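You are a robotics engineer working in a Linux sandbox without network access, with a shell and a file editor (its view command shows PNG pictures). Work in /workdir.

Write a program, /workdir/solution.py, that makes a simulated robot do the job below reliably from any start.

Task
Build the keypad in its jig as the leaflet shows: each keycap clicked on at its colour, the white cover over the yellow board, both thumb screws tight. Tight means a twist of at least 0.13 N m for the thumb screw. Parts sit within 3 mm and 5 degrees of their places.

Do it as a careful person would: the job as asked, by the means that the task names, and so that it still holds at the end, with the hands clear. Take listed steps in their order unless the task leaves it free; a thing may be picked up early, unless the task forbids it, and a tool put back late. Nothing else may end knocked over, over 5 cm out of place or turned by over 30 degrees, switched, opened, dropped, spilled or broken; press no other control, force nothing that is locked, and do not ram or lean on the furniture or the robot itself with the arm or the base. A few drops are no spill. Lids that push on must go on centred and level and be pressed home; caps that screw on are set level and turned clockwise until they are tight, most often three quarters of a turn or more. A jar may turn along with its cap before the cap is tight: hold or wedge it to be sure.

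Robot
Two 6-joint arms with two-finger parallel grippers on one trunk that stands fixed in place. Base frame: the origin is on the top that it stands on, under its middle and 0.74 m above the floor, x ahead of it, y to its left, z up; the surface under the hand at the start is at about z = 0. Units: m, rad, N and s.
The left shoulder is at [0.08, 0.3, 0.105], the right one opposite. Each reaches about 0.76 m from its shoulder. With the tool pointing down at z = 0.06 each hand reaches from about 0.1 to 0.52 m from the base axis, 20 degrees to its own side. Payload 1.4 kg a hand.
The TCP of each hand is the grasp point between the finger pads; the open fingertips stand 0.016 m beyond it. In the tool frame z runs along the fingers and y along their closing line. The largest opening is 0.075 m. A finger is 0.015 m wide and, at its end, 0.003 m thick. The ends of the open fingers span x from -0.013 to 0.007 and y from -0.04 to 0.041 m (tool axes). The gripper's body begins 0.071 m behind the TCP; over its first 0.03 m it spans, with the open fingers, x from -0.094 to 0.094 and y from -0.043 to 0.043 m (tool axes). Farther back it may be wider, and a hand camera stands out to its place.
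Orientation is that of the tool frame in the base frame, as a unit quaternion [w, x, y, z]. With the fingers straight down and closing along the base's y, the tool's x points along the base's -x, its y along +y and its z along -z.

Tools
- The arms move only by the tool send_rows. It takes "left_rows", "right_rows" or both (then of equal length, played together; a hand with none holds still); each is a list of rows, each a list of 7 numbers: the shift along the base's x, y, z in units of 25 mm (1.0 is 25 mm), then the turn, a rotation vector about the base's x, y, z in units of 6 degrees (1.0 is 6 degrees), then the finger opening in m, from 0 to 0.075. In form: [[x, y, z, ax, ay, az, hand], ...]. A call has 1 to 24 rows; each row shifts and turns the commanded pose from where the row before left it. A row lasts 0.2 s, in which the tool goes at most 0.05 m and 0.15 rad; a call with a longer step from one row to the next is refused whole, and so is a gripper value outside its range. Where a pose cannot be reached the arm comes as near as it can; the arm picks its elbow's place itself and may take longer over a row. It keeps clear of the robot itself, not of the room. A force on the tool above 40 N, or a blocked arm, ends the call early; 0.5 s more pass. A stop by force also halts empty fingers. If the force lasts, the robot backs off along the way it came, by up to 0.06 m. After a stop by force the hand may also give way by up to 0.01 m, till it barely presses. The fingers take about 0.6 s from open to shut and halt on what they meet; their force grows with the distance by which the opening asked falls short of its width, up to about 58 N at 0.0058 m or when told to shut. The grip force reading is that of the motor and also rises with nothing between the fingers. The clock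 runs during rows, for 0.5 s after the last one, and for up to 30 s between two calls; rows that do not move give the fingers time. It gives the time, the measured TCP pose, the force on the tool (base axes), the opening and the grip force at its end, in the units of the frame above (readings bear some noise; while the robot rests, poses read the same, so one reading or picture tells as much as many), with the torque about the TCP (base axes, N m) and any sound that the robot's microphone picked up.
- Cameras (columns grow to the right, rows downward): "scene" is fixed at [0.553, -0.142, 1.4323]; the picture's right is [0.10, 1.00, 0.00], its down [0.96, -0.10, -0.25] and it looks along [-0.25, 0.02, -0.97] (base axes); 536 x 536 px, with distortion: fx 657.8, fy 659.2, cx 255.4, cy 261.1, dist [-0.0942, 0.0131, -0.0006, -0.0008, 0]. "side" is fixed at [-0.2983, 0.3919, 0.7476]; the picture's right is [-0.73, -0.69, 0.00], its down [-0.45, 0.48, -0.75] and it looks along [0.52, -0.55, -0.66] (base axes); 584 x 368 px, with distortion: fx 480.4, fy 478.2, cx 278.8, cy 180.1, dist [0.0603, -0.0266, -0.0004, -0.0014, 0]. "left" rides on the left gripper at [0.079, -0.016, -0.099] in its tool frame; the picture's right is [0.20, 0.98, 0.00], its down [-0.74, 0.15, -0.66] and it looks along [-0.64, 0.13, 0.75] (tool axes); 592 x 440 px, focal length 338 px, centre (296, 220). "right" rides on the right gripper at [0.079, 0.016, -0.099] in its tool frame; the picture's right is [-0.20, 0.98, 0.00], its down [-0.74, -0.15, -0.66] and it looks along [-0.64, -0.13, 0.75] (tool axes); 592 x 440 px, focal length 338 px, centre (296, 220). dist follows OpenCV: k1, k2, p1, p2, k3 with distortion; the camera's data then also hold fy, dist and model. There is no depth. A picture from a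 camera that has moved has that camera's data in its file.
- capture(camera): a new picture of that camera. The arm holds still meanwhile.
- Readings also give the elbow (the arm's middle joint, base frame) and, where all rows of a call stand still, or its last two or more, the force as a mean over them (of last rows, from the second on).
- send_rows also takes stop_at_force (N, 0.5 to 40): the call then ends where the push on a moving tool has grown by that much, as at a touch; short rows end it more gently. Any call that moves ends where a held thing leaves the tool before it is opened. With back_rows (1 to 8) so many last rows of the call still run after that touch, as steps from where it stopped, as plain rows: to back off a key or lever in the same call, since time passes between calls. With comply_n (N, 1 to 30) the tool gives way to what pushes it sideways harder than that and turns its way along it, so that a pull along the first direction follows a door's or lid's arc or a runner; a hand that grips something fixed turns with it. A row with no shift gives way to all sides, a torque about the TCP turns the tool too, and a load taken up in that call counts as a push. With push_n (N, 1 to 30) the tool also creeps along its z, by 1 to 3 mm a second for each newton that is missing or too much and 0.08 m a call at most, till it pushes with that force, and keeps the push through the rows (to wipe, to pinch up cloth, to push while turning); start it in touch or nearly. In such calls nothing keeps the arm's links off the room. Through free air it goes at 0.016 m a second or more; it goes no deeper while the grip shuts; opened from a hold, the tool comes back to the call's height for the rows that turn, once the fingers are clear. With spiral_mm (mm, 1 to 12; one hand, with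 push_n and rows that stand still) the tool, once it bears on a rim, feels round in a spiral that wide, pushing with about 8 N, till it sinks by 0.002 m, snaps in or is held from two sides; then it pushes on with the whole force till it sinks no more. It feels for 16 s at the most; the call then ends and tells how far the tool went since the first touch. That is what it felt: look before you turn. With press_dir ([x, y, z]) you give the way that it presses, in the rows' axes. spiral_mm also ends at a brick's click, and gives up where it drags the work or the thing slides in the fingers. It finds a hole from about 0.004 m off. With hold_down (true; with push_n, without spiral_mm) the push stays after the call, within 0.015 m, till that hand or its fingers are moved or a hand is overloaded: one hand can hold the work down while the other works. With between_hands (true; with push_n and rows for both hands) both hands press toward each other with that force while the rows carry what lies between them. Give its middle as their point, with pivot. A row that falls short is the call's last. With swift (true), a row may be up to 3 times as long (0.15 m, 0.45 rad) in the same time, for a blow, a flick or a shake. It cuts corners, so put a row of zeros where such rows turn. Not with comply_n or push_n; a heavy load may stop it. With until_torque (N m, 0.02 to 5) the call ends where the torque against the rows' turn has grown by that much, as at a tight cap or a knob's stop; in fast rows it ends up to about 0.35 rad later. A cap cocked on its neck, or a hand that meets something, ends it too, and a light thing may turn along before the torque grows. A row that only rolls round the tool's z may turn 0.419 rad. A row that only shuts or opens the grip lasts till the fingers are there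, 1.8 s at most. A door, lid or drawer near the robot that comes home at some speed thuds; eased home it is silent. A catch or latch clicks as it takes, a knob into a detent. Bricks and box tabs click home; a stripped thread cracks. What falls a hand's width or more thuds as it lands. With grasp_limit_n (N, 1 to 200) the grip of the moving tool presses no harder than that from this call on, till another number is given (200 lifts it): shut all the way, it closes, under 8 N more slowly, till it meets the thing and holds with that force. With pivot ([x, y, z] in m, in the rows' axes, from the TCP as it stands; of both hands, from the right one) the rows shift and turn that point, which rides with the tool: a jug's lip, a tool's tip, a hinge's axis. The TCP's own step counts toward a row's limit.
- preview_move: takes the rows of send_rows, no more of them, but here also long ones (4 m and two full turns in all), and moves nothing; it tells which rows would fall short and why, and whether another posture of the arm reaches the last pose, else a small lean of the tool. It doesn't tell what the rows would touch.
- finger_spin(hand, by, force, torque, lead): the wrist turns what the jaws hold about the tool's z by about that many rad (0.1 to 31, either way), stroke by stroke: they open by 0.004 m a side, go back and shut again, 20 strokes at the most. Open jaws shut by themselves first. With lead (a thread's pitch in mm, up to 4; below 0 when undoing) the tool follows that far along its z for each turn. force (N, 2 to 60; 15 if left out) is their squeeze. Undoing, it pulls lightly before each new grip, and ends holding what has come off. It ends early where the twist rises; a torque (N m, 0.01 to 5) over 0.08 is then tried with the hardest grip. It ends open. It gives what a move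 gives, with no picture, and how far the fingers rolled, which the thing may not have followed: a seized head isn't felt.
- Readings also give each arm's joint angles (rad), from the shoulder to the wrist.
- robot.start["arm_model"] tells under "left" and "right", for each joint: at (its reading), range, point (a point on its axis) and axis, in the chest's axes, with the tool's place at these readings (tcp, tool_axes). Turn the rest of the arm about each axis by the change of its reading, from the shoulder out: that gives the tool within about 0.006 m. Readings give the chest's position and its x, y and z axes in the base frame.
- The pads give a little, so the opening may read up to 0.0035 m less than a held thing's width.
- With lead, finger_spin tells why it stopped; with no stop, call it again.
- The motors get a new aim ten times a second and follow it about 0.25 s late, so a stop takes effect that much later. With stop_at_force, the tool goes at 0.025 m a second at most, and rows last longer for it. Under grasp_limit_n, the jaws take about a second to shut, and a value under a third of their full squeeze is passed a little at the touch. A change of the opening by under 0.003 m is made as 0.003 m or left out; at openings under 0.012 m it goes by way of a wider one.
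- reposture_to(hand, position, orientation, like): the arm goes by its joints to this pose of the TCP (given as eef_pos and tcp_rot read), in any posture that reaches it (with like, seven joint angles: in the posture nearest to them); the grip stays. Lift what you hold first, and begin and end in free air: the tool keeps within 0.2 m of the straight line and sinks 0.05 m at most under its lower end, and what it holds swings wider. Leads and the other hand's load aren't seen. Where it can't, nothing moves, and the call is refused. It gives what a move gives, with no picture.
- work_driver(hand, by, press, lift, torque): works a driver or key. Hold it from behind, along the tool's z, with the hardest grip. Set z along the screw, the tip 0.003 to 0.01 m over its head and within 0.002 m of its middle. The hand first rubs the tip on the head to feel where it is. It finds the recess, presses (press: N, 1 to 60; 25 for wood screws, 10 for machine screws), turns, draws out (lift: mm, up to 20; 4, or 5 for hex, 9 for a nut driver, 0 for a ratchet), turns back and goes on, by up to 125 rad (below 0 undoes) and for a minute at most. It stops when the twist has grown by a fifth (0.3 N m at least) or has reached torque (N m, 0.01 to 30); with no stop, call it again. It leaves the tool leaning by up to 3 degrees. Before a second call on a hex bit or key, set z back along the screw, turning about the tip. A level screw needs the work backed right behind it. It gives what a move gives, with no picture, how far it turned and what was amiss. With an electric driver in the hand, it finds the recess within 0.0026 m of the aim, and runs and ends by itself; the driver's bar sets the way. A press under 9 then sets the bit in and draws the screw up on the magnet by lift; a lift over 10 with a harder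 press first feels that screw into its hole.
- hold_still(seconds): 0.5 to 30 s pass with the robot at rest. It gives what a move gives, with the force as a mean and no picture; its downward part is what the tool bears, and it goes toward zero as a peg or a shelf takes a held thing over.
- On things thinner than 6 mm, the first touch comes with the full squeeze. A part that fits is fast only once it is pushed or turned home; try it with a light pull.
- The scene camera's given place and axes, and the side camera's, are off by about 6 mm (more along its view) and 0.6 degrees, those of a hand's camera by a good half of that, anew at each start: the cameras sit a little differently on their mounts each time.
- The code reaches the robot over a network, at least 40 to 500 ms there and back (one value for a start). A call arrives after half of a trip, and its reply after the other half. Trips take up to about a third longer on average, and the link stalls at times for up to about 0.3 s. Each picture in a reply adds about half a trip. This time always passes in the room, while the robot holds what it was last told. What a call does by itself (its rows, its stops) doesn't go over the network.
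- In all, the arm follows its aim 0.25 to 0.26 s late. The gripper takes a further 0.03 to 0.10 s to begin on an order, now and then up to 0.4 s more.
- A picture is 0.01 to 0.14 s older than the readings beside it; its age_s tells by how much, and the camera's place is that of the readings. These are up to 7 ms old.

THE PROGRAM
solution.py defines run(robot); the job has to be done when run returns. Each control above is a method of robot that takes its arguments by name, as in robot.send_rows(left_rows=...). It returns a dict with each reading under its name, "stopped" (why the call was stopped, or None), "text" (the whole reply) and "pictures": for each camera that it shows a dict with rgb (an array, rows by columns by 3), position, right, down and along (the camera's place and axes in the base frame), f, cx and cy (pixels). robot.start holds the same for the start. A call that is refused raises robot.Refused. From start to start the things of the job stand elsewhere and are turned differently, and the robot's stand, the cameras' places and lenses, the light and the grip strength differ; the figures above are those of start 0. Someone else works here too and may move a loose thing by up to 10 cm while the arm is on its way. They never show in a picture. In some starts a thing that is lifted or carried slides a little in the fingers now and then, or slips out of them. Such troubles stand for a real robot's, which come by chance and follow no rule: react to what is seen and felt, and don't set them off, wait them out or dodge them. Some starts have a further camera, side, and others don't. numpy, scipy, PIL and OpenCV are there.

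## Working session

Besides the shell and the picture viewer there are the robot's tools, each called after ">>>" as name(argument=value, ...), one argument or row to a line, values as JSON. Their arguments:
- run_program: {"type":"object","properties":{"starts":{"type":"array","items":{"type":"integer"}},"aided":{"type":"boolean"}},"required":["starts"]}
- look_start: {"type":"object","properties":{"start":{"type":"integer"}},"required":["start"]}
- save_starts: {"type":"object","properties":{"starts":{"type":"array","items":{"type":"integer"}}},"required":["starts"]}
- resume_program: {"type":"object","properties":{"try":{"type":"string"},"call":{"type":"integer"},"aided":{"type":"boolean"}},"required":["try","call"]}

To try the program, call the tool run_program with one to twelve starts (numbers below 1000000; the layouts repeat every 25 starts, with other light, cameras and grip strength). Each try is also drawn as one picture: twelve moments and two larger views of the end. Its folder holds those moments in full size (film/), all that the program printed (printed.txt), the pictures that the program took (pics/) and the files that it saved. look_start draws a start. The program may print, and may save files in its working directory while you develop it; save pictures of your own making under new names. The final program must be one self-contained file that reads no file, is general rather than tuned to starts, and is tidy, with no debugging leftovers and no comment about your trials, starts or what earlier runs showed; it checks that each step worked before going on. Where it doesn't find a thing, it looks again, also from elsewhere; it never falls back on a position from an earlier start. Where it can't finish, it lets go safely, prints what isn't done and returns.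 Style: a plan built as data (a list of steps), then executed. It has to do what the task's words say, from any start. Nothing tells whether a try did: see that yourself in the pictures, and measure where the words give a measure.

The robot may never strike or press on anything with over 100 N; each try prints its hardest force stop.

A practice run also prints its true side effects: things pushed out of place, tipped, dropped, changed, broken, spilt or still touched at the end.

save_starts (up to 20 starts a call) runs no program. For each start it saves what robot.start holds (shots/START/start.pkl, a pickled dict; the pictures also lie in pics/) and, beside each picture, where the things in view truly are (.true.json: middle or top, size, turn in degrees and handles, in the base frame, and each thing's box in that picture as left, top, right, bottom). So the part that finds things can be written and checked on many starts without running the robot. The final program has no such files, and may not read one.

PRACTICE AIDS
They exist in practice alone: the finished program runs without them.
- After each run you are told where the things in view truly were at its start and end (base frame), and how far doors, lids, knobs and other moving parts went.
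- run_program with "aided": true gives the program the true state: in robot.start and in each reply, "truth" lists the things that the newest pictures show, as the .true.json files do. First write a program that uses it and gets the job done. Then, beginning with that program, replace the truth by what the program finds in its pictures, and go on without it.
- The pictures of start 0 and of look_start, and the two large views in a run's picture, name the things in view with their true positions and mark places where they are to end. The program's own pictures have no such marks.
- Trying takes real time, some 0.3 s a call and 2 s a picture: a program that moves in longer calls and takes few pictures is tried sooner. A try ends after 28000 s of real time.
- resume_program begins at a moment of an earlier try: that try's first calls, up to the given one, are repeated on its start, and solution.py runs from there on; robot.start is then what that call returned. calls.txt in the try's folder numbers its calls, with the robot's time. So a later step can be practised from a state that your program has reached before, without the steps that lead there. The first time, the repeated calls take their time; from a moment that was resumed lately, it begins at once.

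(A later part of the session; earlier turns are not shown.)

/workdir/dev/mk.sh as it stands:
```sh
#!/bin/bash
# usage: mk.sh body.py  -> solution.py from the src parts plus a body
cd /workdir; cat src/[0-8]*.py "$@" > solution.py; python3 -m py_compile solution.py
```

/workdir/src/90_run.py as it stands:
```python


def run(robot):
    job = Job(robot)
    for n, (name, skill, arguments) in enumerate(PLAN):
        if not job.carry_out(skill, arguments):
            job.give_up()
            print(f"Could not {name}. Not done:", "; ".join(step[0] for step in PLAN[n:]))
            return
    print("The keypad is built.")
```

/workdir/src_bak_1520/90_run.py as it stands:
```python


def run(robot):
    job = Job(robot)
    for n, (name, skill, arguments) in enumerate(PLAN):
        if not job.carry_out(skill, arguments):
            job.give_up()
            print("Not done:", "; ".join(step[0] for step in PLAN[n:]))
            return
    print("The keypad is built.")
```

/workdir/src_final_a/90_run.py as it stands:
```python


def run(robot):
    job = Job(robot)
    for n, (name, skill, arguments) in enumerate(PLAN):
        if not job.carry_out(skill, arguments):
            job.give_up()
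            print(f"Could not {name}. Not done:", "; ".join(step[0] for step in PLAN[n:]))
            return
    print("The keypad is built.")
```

```bash
cd /workdir; cat src/70_world.py src/72_search.py
```

```text
# ---------------------------------------------------------------- what is known of the table

SLIP = np.r_[0.001, 0.0003, 0.0003, np.radians([0.3, 1.0, 0.3])]  # Along, across and up the pads, between two looks.


class Thing:
    """A part: at pose T on the table, or at pose grip in the tool frame of its holder.

    A vague one has to be inspected where it lies. A stray one is askew, on other things or in the fingers."""

    def __init__(self, kind, T, doubt):
        self.kind, self.T, self.doubt = kind, T, doubt
        self.holder, self.grip, self.bite, self.turned = None, None, None, 0.0
        self.fitted = self.vague = self.stray = False

    def correct(self, step):
        self.T = nudged(self.T, step)

    @property
    def place(self):
        return self.holder.T @ self.grip if self.holder else self.T

    @property
    def middle(self):
        return apply(self.place, UP * self.kind.waist)


def fit_noise(view, shape, T):
    """The covariance of a fit's errors that more edge points would not average out."""
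    pixel = norm(T[:3, 3]) / view.focal[0]
    blur = 0.5 * pixel / shape.span
    return block_diag(np.eye(3) * (0.0001 + 0.3 * pixel) ** 2 + np.outer(T[:3, 3], T[:3, 3]) * blur ** 2,
                      np.eye(3) * (0.0015 + blur) ** 2)


class World:
    """One Kalman filter over the flaws of the arms and cameras and the poses of the things."""

    def __init__(self, eyes):
        self.cov, self.slots, self.things = np.zeros((0, 0)), {}, []
        for eye in eyes:
            self.enrol(eye)

    def enrol(self, member):
        self.slots[member] = np.arange(len(member.doubt)) + len(self.cov)
        self.cov = block_diag(self.cov, np.diag(member.doubt ** 2))

    def add(self, kind, T, doubt):
        thing = Thing(kind, T, doubt)
        self.enrol(thing)
        self.things.append(thing)
        return thing

    def forget(self, thing):
        self.things.remove(thing)
        del self.slots[thing]
        kept = np.concatenate(list(self.slots.values()))
        self.cov = self.cov[np.ix_(kept, kept)]
        self.slots = {member: np.searchsorted(kept, slots) for member, slots in self.slots.items()}

    def of(self, kind):
        return [thing for thing in self.things if thing.kind is kind]

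    def fade(self, slots, share, doubt):
        """Keep only a share of what was learnt about these states, and add doubt."""
        self.cov[slots] *= share
        self.cov[:, slots] *= share
        self.cov[slots, slots] += doubt ** 2

    def relocate(self, thing, T, doubt):
        thing.T = T
        self.fade(self.slots[thing], 0.0, doubt)

    def loosen(self, thing, doubt):
        self.fade(self.slots[thing], 1.0, doubt)

    def attach(self, thing, base, T, doubt):
        """Put the thing at T, to follow what is learnt about its base from now on."""
        own, shared, link = self.slots[thing], self.slots[base], lever(T[:3, 3] - base.T[:3, 3])
        thing.T = T
        self.cov[own] = link @ self.cov[shared]
        self.cov[:, own] = self.cov[:, shared] @ link.T
        self.loosen(thing, doubt)

    def camera(self, view):
        return view.eye.frames(view.joints)[-1] @ view.eye.mount

    def scene(self, view, without=None):
        """The things as shapes in the camera's axes."""
        into = inverse(self.camera(view))
        return [(thing.kind.shape,
                 inverse(view.eye.mount) @ thing.grip if thing.holder is view.eye else into @ thing.place)
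                for thing in self.things if thing is not without and not thing.stray]

    def wander(self, view):
        arm = view.eye
        if view.joints is not None and view.joints is not arm.last_seen:
            share = np.exp(-0.05 - norm(view.joints - arm.last_seen) / 0.4)
            arm.error[-1] *= share
            self.fade(self.slots[arm][-6:], share, arm.doubt[-6:] * np.sqrt(1 - share ** 2))
            arm.last_seen = view.joints

    def match(self, view, thing, T, cov):
        """Fit the thing near pose T in the camera's axes, where cov tells how far off that may be."""
        shape, others, scale = thing.kind.shape, self.scene(view, thing), view.focal[0] / max(norm(T[:3, 3]), 0.1)
        sideways = np.eye(3) - np.outer(unit(T[:3, 3]), unit(T[:3, 3]))
        slide = np.sqrt(np.linalg.eigvalsh(sideways @ cov[:3, :3] @ sideways)[-1])
        reach = 2.5 * scale * np.hypot(slide, 0.5 * shape.radius * np.sqrt(np.trace(cov[3:, 3:])))

        def refined(rough):
            reaches = (8, 5, 3, 2, 2) if reach > 5 else (5, 3, 2, 2)
            found = fit(view, shape, rough, np.linalg.inv(cov), others, reaches, T)
            step = difference(found.T, T)
            if step @ np.linalg.solve(cov, step) > 36 or found.count < 12:
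                found.score = 0.0
            return found

        fits = [refined(T)] if reach < 9 else []
        if not fits or fits[0].sought and fits[0].score < 0.65:
            fits.append(refined(best_shifts(view, shape, T, int(np.clip(reach, 10, 50)), others)[0]))
        best = max(fits, key=lambda found: found.score)
        if best.count and best.score < 0.8 and not thing.kind.round:  # An edge may be mixed up with one beside it.
            fits += [refined(best.T @ pose(0.003 * way)) for way in (*SLABS[:8:2], -1.5 * UP)]
        return max(fits, key=lambda found: found.score)

    def observe(self, view, thing, least=0.5):
        """Correct all beliefs by where the view shows the thing, if it does; gives the fit."""
        self.wander(view)
        camera = self.camera(view)
        T, H = inverse(camera) @ thing.T, np.zeros((6, len(self.cov)))
        H[:, self.slots[thing]] = np.eye(6)
        H[:, self.slots[view.eye]] = -np.hstack([lever(thing.T[:3, 3] - F[:3, 3]) @ both(F[:3, :3])
                                                 for F in view.eye.frames(view.joints)])
        H = both(camera[:3, :3].T) @ H
        link = self.cov @ H.T
        cov = H @ link + fit_noise(view, thing.kind.shape, T)
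        found = self.match(view, thing, T, cov)
        if found.score >= least:
            step = link @ np.linalg.solve(cov, difference(found.T, T))
            for member, slots in self.slots.items():
                member.correct(step[slots])
            self.cov -= link @ found.information @ np.linalg.solve(np.eye(6) + cov @ found.information, link.T)
            self.cov = (self.cov + self.cov.T) / 2
        return found

    def observe_held(self, view, thing):
        """Correct the grip by where the view shows the held thing, which may have slid; tells whether it shows."""
        into, up = inverse(view.eye.mount), unit(thing.grip[:3, 2] * (1, 0, 1))
        pads = into[:3, :3] @ np.array([np.cross((0, 1, 0), up), (0, 1, 0), up]).T
        T, axes = into @ thing.grip, lever(into[:3, :3] @ (thing.grip[:3, 3] - (0, 0, 0.012))) @ both(pads) * SLIP
        slides, trials = ((1, 0), (4, 0.25)) if thing.kind.round else ((1, 0), (4, 0.04), (10, 0.06)), []
        for times, handicap in slides:
            spread = times ** 2 * axes @ axes.T
            cov = spread + fit_noise(view, thing.kind.shape, T)
            found = self.match(view, thing, T, cov)
            trials.append((found.score - handicap, spread @ np.linalg.solve(cov, difference(found.T, T))))
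            if found.score >= (0.5 if thing.kind.round else 0.78):
                break
        score, step = max(trials, key=lambda trial: trial[0])
        if score >= 0.5:
            thing.grip = view.eye.mount @ nudged(T, step)
        return score >= 0.5

# ---------------------------------------------------------------- finding things on the table

CELL = 0.003
CELLS = np.stack(np.meshgrid(np.arange(-0.48, 0.75, CELL), np.arange(-0.81, 0.81, CELL), indexing="ij"), -1)
WOOD = tone(np.array(COLOURS["wood"]))
CLEAR, FAINT = 0.75, 0.55  # Shares of a thing's edges that show it beyond doubt, and just well enough to go and see.


def closeness(hues, hue, width):
    return np.exp(-0.5 * (norm(hues - hue, axis=-1) / width) ** 2)


def table_hue(world, views):
    """The commonest warm hue that one camera shows just in front of the robot."""
    points, hues = np.mgrid[0.08:0.4:0.01, -0.4:0.4:0.01, 0:1].reshape(3, -1).T, []
    for view in views:
        pixels = view.pixels(apply(inverse(world.camera(view)), points))
        hues.append(tone(view.sample(pixels))[view.shows(pixels), 1:])
    hues, hue = np.vstack(hues), WOOD[1:]
    for width in (0.12, 0.08, 0.06, 0.04, 0.03, 0.02, 0.02):
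        hue = np.average(hues, 0, closeness(hues, hue, width) + 1e-12)
    return hue


def contrast(view):
    """The picture's tones, less those of the bare table nearby."""
    tones = view.tones()
    few, near = tones[::4, ::4], np.r_[0, view.eye.hue]
    for _ in range(3):
        bare = (closeness(few[..., 1:], near[..., 1:], 0.03) * view.free[::4, ::4] + 1e-9)[..., None]
        usual = np.r_[(few[..., :1] * bare).sum() / bare.sum(), view.eye.hue]
        weights = cv2.GaussianBlur(bare, (0, 0), 9)[..., None]
        near = (cv2.GaussianBlur(few * bare, (0, 0), 9) + 0.02 * usual) / (weights + 0.02)
    return np.float32(tones - cv2.resize(near, tones.shape[1::-1]))


def slide(image, kernel):
    return cv2.filter2D(image, -1, kernel, borderType=cv2.BORDER_CONSTANT)


def detail(image):
    return image - cv2.GaussianBlur(image, (0, 0), 2.0, borderType=cv2.BORDER_CONSTANT)


def spun(image, degrees):
    return cv2.warpAffine(image, cv2.getRotationMatrix2D(((len(image) - 1) / 2,) * 2, degrees, 1), image.shape[:2])


def peaks(scores, cells, most, apart):
    """The best places in score maps, given as (degrees, map), as (score, pose)."""
    best, angle = np.zeros(cells.shape[:2], np.float32), np.zeros(cells.shape[:2])
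    for degrees, score in scores:
        angle[score > best] = np.radians(degrees)
        best = np.maximum(best, score)
    for _ in range(most):
        cell = np.unravel_index(best.argmax(), best.shape)
        yield float(best[cell]), flat(*cells[cell], angle[cell])
        best[norm(cells - cells[cell], axis=-1) < apart] = 0


def template(shape, palette, step, rim):
    """The contrast that the shape shows from above, and the cells that it and a rim of table cover."""
    size = step * int((shape.span + rim) / CELL / step + 1)
    steps = np.arange(-size, size + 1) * CELL
    points = np.stack(np.meshgrid(steps, steps, [0.0], indexing="ij"), -1).reshape(-1, 3)
    material = shape.cast(100 * UP, unit(points - 100 * UP))[1].reshape(len(steps), -1)
    tones = np.float32((tone(palette[material]) - WOOD) * (material >= 0)[..., None])
    around = np.float32(cv2.distanceTransform(np.uint8(material < 0), cv2.DIST_L2, 3) * CELL <= rim)
    return cv2.GaussianBlur(tones, (0, 0), 0.7 * step)[::step, ::step].copy(), around[::step, ::step].copy()


class Overhead:
    """What some views show on a level plane, cell by cell, and where any of them sees the bare table."""

    def __init__(self, world, views, level, allowed=True):
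        points = np.dstack([CELLS, np.full(CELLS.shape[:2], level)]).astype(np.float32)
        total, self.bare = np.zeros(CELLS.shape[:2] + (7,), np.float32), np.zeros(CELLS.shape[:2], np.float32)
        for view in views:
            camera = world.camera(view)
            seen = apply(inverse(camera).astype(np.float32), points)
            pixels, far = view.pixels(seen).astype(np.float32), norm(seen, axis=-1)
            shown = view.shows(pixels) & (seen[..., 2] > 0) & (camera[2, 3] > 0.3 * far)
            for leaflet in world.of(LEAFLET):
                into = inverse(leaflet.T) @ camera
                shown[shown] = LEAFLET.shape.cast(into[:3, 3], unit(seen[shown]) @ into[:3, :3].T)[1] < 0
            values, far = cv2.remap(contrast(view), pixels, None, cv2.INTER_LINEAR)[shown], far[shown, None]
            sharpness = (view.focal[0] / 1000) ** 2 * camera[2, 3] ** 3 / far ** 5
            total[shown] += np.c_[values, values ** 2, far ** 0] * sharpness
            self.bare[shown] = np.maximum(self.bare[shown], closeness(values[:, 1:], 0, 0.035))
        self.allowed = allowed & np.ones(self.bare.shape, bool)
        self.layers = total / (total[..., 6:] + 0.02) * self.allowed[..., None]
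        for x, y, length, width in FEET:
            self.layers[(abs(CELLS - (x, y)) < (length / 2, width / 2)).all(-1)] = 0

    def table(self):
        """The corners of the table top, as far as it is seen."""
        solid = cv2.morphologyEx(np.uint8(self.bare > 0.5), cv2.MORPH_OPEN, np.ones((7, 7)))
        _, patches = cv2.connectedComponents(cv2.dilate(solid, np.ones((11, 11))))
        cells = CELLS[(patches == np.bincount(patches[solid > 0]).argmax()) & (solid > 0)]
        return cells[ConvexHull(cells).vertices]

    def leaflet(self, jig):
        """Where, near the jig, the leaflet's front foot best follows an edge of the bare table, as (score, pose)."""
        x, y = np.meshgrid(*[np.arange(-42, 43) * 2 * CELL] * 2, indexing="ij")
        inside, front = (abs(x) < 0.21) & (abs(y) < 0.0965), (abs(x) < 0.228) & (abs(y + 0.085) < 0.03)
        kernel = np.float32(sum(weight * part / part.sum() for weight, part in
                                ((1, front & ~inside), (-0.7, front & inside), (-0.5, inside))))
        beside = abs((CELLS - jig.T[:2, 3]) @ jig.T[:2, :2])
        bare = cv2.pyrDown(np.maximum(self.bare, (beside < (0.155, 0.055)).all(-1)))
        near = norm(beside[::2, ::2], axis=-1) < 0.36
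        scores = ((degrees, slide(bare, spun(kernel, degrees)) * near) for degrees in range(0, 360, 2))
        return next(peaks(scores, CELLS[::2, ::2], 1, 0.0))

    def places(self, kind):
        """Where it looks most like this kind of thing, as (likeness, pose)."""
        layers, step = (self.layers, 1) if kind.round else (cv2.pyrDown(self.layers), 2)
        looks = [template(kind.shape, palette, step, 0.006 if kind.round else 0.012) for palette in kind.shape.palettes]
        if kind is BOARD:  # Glare comes and goes on it; its fine pattern stays.
            pattern, looks = detail(layers[..., :3]), [(detail(tones), around) for tones, around in looks]
            layers = np.dstack([pattern, pattern ** 2, layers[..., 6]])
        care = np.float32([0.1 if len(looks) > 1 else 1, 1, 1])
        window, least_bare = ((19, 19), 0.42) if kind.round else ((61, 61), 0.15)
        allowed = self.allowed & (cv2.blur(self.bare, window) > least_bare)

        def score(degrees, tones, around):
            expected = spun(tones, degrees)
            power = expected ** 2 @ care
            return degrees, 2 * sum(slide(layers[..., c], expected[..., c] * care[c]) for c in range(3)) / (
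                slide(layers[..., 3:6] @ care, spun(around, degrees)) + slide(layers[..., 6], 0.7 * power)
                + 0.3 * power.sum()) * allowed[::step, ::step]

        scores = (score(degrees, *look) for degrees in range(0, 1 if kind.round else 360, 5) for look in looks)
        return peaks(scores, CELLS[::step, ::step], 8 if kind.round else 6, max(0.02, 0.25 * kind.shape.radius))


def footprints(things, rim=0.0):
    """The cells that these things cover, with a rim."""
    cells = np.zeros(CELLS.shape[:2], np.uint8)
    for thing in things:
        corners = apply(thing.T, thing.kind.shape.corners)[:, :2]
        outline = cv2.convexHull(np.int32((corners - CELLS[0, 0])[:, ::-1] / CELL))
        cv2.fillConvexPoly(cells, outline, 1)
        cv2.polylines(cells, [outline], True, 1, 1 + int(2 * rim / CELL))
    return cells > 0


def surface(world, places):
    """The height, at these places, of what another thing could lie on."""
    eye, heights = 100 * UP, np.zeros(len(places))
    rays = unit(np.c_[places, heights] - eye)
    for thing in world.things:
        if thing.fitted or not (thing.holder or thing.kind.round or thing.kind is LEAFLET):
            into = inverse(thing.T)
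            depths = thing.kind.shape.cast(apply(into, eye), rays @ into[:3, :3].T)[0]
            heights = np.maximum(heights, 100 + rays[:, 2] * depths)
    return heights


def resting(world, kind, T):
    """The pose in which a long thing comes to rest on what lies under it at the level pose T."""
    half = kind.shape.corners.max(0)
    grid = np.mgrid[-half[0]:half[0]:81j, -half[1]:half[1]:19j, 0:1].reshape(3, -1).T
    grid[:, 2] = surface(world, apply(T, grid)[:, :2])
    *normal, offset = max((plane for plane in ConvexHull(np.vstack([grid, -UP])).equations if plane[2] > 0.1),
                          key=lambda plane: plane[3] / plane[2])
    return T @ pose(-UP * offset / normal[2], turn(np.cross(UP, normal)))


def strays(world, views, kind, allowed):
    """Where on the jig the views show a round thing's colour in place of what is known, as (clearness, pose)."""
    on = footprints(world.of(JIG), 0.006)
    heights, total = np.zeros(on.shape, np.float32), np.zeros(on.shape + (2,), np.float32)
    heights[on] = surface(world, CELLS[on])
    heights = cv2.dilate(heights, cv2.getStructuringElement(cv2.MORPH_ELLIPSE, (5, 5)))
    points, colour = np.c_[CELLS[on], heights[on] + kind.width / 2], tone(0.8 * PALETTES[0, kind.shape.materials[0]])
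    for view in views:
        seen = apply(inverse(world.camera(view)), points)
        pixels, far = view.pixels(seen), norm(seen, axis=1)
        depth, expected = render(view, world.scene(view), unit(seen), np.vstack([PALETTES, 0.5 * PALETTES[:1]]))
        shown = view.shows(pixels) & (seen[:, 2] > 0) & (depth > far - 0.008)
        if shown.sum() > 200:
            tones = tone(view.sample(pixels))
            tones -= np.median((tones - expected[0])[shown], 0)
            odds = np.clip((norm(tones - expected, axis=2).min(0) - norm(tones - colour, axis=1) - 0.06) / 0.2, -0.5, 1)
            total[on] += np.c_[odds, far ** 0] * (shown * (view.focal[0] / far / 1000) ** 2)[:, None]
    total = cv2.GaussianBlur(total, (0, 0), 1.2)
    for score, T in peaks([(0, (on & allowed) * total[..., 0] / (total[..., 1] + 1))], CELLS, 4, 0.015):
        yield score, shifted(T, UP * heights.flat[norm(CELLS - T[:2, 3], axis=-1).argmin()])


def best_views(world, views, thing):
    """The views that show some of the thing, those that show it whole and large first."""
    def merit(view):
        points = apply(inverse(world.camera(view)) @ thing.T, thing.kind.shape.points[::5])
        share = (view.shows(view.pixels(points)) & (points[:, 2] > 0)).mean()
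        return share ** 2 * np.sqrt(view.focal[0] / norm(points.mean(0))) * (share > 0.1)

    merits = {view: merit(view) for view in views}
    return sorted((view for view in views if merits[view] > 0), key=merits.get, reverse=True)


def evidence(world, views, thing):
    """How well the best views bear out where the thing is believed to be; small things need a hand's camera."""
    views = [view for view in views if view.joints is not None or not thing.kind.round]
    fits = (world.observe(view, thing, least=np.inf) for view in best_views(world, views, thing))
    scores = sorted(islice((found.score for found in fits if found.sought >= 12), 3), reverse=True)[:2]
    return float(np.mean(scores)) * (1.0 if len(scores) > 1 else 0.9) if scores else 0.0


def converge(world, views, thing):
    """Move a thing that may lie askew to where the view that bears it out best has it."""
    fits = [(world.observe(view, thing, least=np.inf), view) for view in best_views(world, views, thing)[:4]]
    for found, view in sorted(fits, key=lambda pair: pair[0].score * min(pair[0].sought, 100))[-1:]:
        thing.T = world.camera(view) @ found.T if found.score else thing.T


def gland_evidence(world, views, T):
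    """How much the spot where a case at T has its cable gland differs from the table on both sides of it."""
    spots = np.array([(x, y + side, 0.008) for side in (0, -0.013, 0.013)
                      for x in (0.126, 0.129, 0.132) for y in (-0.002, 0, 0.002)])
    total, weights = 0.04, 0.5
    for view in views:
        points = apply(inverse(world.camera(view)) @ T, spots)
        pixels = view.pixels(points)
        unhidden = np.isinf(render(view, world.scene(view), unit(points))[0])
        clear = (view.shows(pixels) & (points[:, 2] > 0) & unhidden).reshape(3, -1)
        tones = tone(view.sample(pixels)).reshape(3, -1, 3)
        gaps = [norm((tones[0, clear[0]] - np.median(tones[n, clear[n]], 0)) * (0.3, 1, 1), axis=1).sum()
                for n in (1, 2) if clear[n].any()]
        if gaps:
            sharpness = (view.focal[0] / norm(points[0]) / 1000) ** 2
            total, weights = total + sharpness * min(gaps), weights + sharpness * clear[0].sum()
    return total / weights


def standing(world, kind, T, fallen=False):
    """The poses that a thing found at about the level pose T may have."""
    if not kind.round:
        poses = [shifted(T, UP * RAISED * (kind is BOARD))] * (kind is BOARD or not fallen)
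        poses += [resting(world, kind, T)] if fallen else []
        return [T @ flat(0, 0, yaw) for T in poses for yaw in ((0, np.pi) if kind in (JIG, BOARD, COVER) else (0,))]
    holes = [block.T @ flat(0.022 * end, 0, 0, 0.004) for block in world.of(BLOCK) * (kind is SCREW) for end in ENDS]
    holes = [hole for hole in holes if norm(hole[:2, 3] - T[:2, 3]) < 0.016]
    if not fallen:
        return holes or [T]
    heights = surface(world, T[:2, 3] + 0.004 * SLABS[:9, :2]).round(3)
    ways = [np.eye(4), kind.tipped(np.pi)] + [spin @ kind.tipped(np.pi / 2) for spin in SPINS[::2]]
    return holes + [flat(*T[:2, 3], 0, z) @ way for z in {heights.min(), heights.max()} for way in ways]


def socket_shows(world, views, T):
    """Whether a keycap that stands on end at T is dark in the middle of its upper face."""
    top, shades = flat(*T[:2, 3], 0, apply(T, UP * 0.008)[2] + 0.008), []
    rings = np.vstack([SLABS[:9] * (r, r, 0) for r in (0.001, 0.005)])
    for view in views:
        pixels = view.pixels(apply(inverse(world.camera(view)) @ top, rings))
        if view.shows(pixels).all():
            middle, rim = view.sample(pixels).sum(1).reshape(2, -1)
            shades.append(middle.min() / np.median(rim))
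    return bool(shades) and np.median(shades) < 0.65


def identify(world, views, thing):
    """Find from close views how a round thing stands or lies; tells how well they bear that out."""
    kind, trials = thing.kind, []
    for T in standing(world, kind, flat(*thing.middle[:2]), fallen=True):
        for across, turning in ((4, 10), (1.5, 5), (0.5, 2)):
            rough = doubt(across, 0.2, 0.05, 0.01 if abs(T[2, 2]) > 0.9 else turning)
            world.relocate(thing, T, rough)
            fits = [world.observe(view, thing, least=np.inf) for view in views]
            steps = [difference(world.camera(view) @ found.T, T) for view, found in zip(views, fits)]
            T = nudged(T, np.average(steps, 0, [found.score ** 4 + 1e-9 for found in fits]) * (1, 1, 0, 0, 0, 1))
        scores = [found.score for found in fits if found.sought] or [0.0]
        trials.append((sum(found.sought * (found.score - 0.7) for found in fits), np.mean(scores), T, rough))
    _, proof, T, rough = max(trials, key=lambda trial: trial[0] if trial[1] else -np.inf)
    if kind is not SCREW and abs(T[2, 2]) > 0.9 and socket_shows(world, views, T) == upright(T):
        T = T @ kind.tipped(np.pi)
    world.relocate(thing, T, rough)
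    return proof


def occupied(world, kind, T):
    """Whether a known thing is where one of this kind seems to be; above the table, only its like is in the way."""
    def margin(other):
        return 0.004 + 0.002 * kind.round + 0.006 * other.round + 0.012 * (other is LEAFLET)

    rivals = [thing for thing in world.of(kind) if not thing.fitted] if T[2, 3] > 0.001 else world.things
    return any(within(apply(thing.T, thing.kind.shape.corners)[:, :2], T[:3, 3]) > -margin(thing.kind)
               for thing in rivals if not thing.holder and (kind, thing.kind) not in ((SCREW, BLOCK), (BOARD, REST)))


def candidates(world, views, kinds, allowed, fallen):
    """Places where things of these kinds may be, as (likeness, kind, level pose)."""
    free = allowed & ~footprints(thing for thing in world.things if not thing.holder and thing.kind is not REST)
    for level in {kind.level for kind in kinds} | ({0.008} if fallen and kinds else set()):
        overhead = Overhead(world, views, level, free)
        for kind in (kind for kind in kinds if level == kind.level or fallen and level == 0.008):
            yield from ((score, kind, T) for score, T in overhead.places(kind) if score > 0.25 - 0.1 * fallen)
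    for kind in (kind for kind in kinds if fallen and kind.round):
        yield from ((score, kind, T) for score, T in strays(world, views, kind, allowed) if score > 0.03)
    for kind in (kind for kind in kinds if fallen and kind in (BOARD, COVER)):
        by_jig = footprints(world.of(JIG), 0.12) & ~footprints(world.of(LEAFLET))
        overhead = Overhead(world, views, 0.04, allowed & by_jig)
        yield from ((score, kind, T) for score, T in overhead.places(kind) if score > 0.25)
    yield from ((0.8, SCREW, block.T @ flat(0.022 * end, 0)) for block in world.of(BLOCK) for end in ENDS)


def search(world, views, wanted, allowed, fallen=False, least=FAINT):
    """Add to the world those of the wanted kinds, one for each mention, that the views show in the allowed cells.

    Things that have fallen may have toppled or lie askew on others. Gives the kinds that are still wanted."""
    wanted, likely, doubtful = list(wanted), list(candidates(world, views, set(wanted), allowed, fallen)), []
    for queue, needed in ((likely, CLEAR), (doubtful, least)):
        for _, kind, T in sorted(queue, key=lambda candidate: -candidate[0]):
            askew = fallen and not kind.round
            if kind not in wanted or not askew and occupied(world, kind, T):
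                continue
            if kind.round:
                rough = doubt(4, 0.2, 0.05, 0.01 + 8 * fallen)
            else:
                rough = doubt(7, 5, 10, 4) if askew else doubt(20 if kind is JIG else 7, 0.2, 0.05, 4)
            poses, thing, tried = standing(world, kind, T, fallen), world.add(kind, T, rough), []
            for thing.T in poses:
                if askew:
                    converge(world, views, thing)
                tried.append((evidence(world, views, thing), thing.T))
            proof, thing.T = max(tried, key=lambda trial: trial[0])
            if proof < max(needed, 0.7 * askew):
                world.forget(thing)
                doubtful += [(proof, kind, T)] * (queue is likely and proof >= max(least, 0.7 * askew))
                continue
            wanted.remove(kind)
            for view in best_views(world, views, thing):
                world.observe(view, thing)
            for height in (0, RAISED)[:1 + (kind is BOARD)] * askew:
                if abs(thing.T[2, 3] - height) < 0.0015 and tilt(thing.T) < 0.025:
                    world.relocate(thing, flat(*thing.T[:2, 3], heading(thing.T), height), doubt(1.5, 0.2, 0.05, 1))
    return wanted


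def within(corners, points):
    """How far points lie inside the convex outline of these corners."""
    planes = ConvexHull(corners).equations
    return -(points[..., :2] @ planes[:, :2].T + planes[:, 2]).max(-1)
```

```bash
cd /workdir; dev/mk.sh src/90_run.py; cp solution.py final_b.py; rm -rf src_final_b; cp -r src src_final_b; wc -l solution.py; awk 'length>120' solution.py | wc -l; python3 -m pyflakes solution.py 2>&1 | head; python3 -m pycodestyle --max-line-length=120 solution.py 2>&1 | head; grep -n "open(\|DBG\|truth\|log(\|pickle" solution.py; diff final_a.py final_b.py | grep -c '^[<>]'
```

```text
2225 solution.py
0
python3.13: No module named pyflakes
python3.13: No module named pycodestyle
206:    return np.log(rgb + 14.0) @ OPPONENT.T
247:        return cv2.transform(cv2.log(np.float32(cv2.GaussianBlur(self.rgb, (0, 0), 1.1)) + 14), OPPONENT)
56
```

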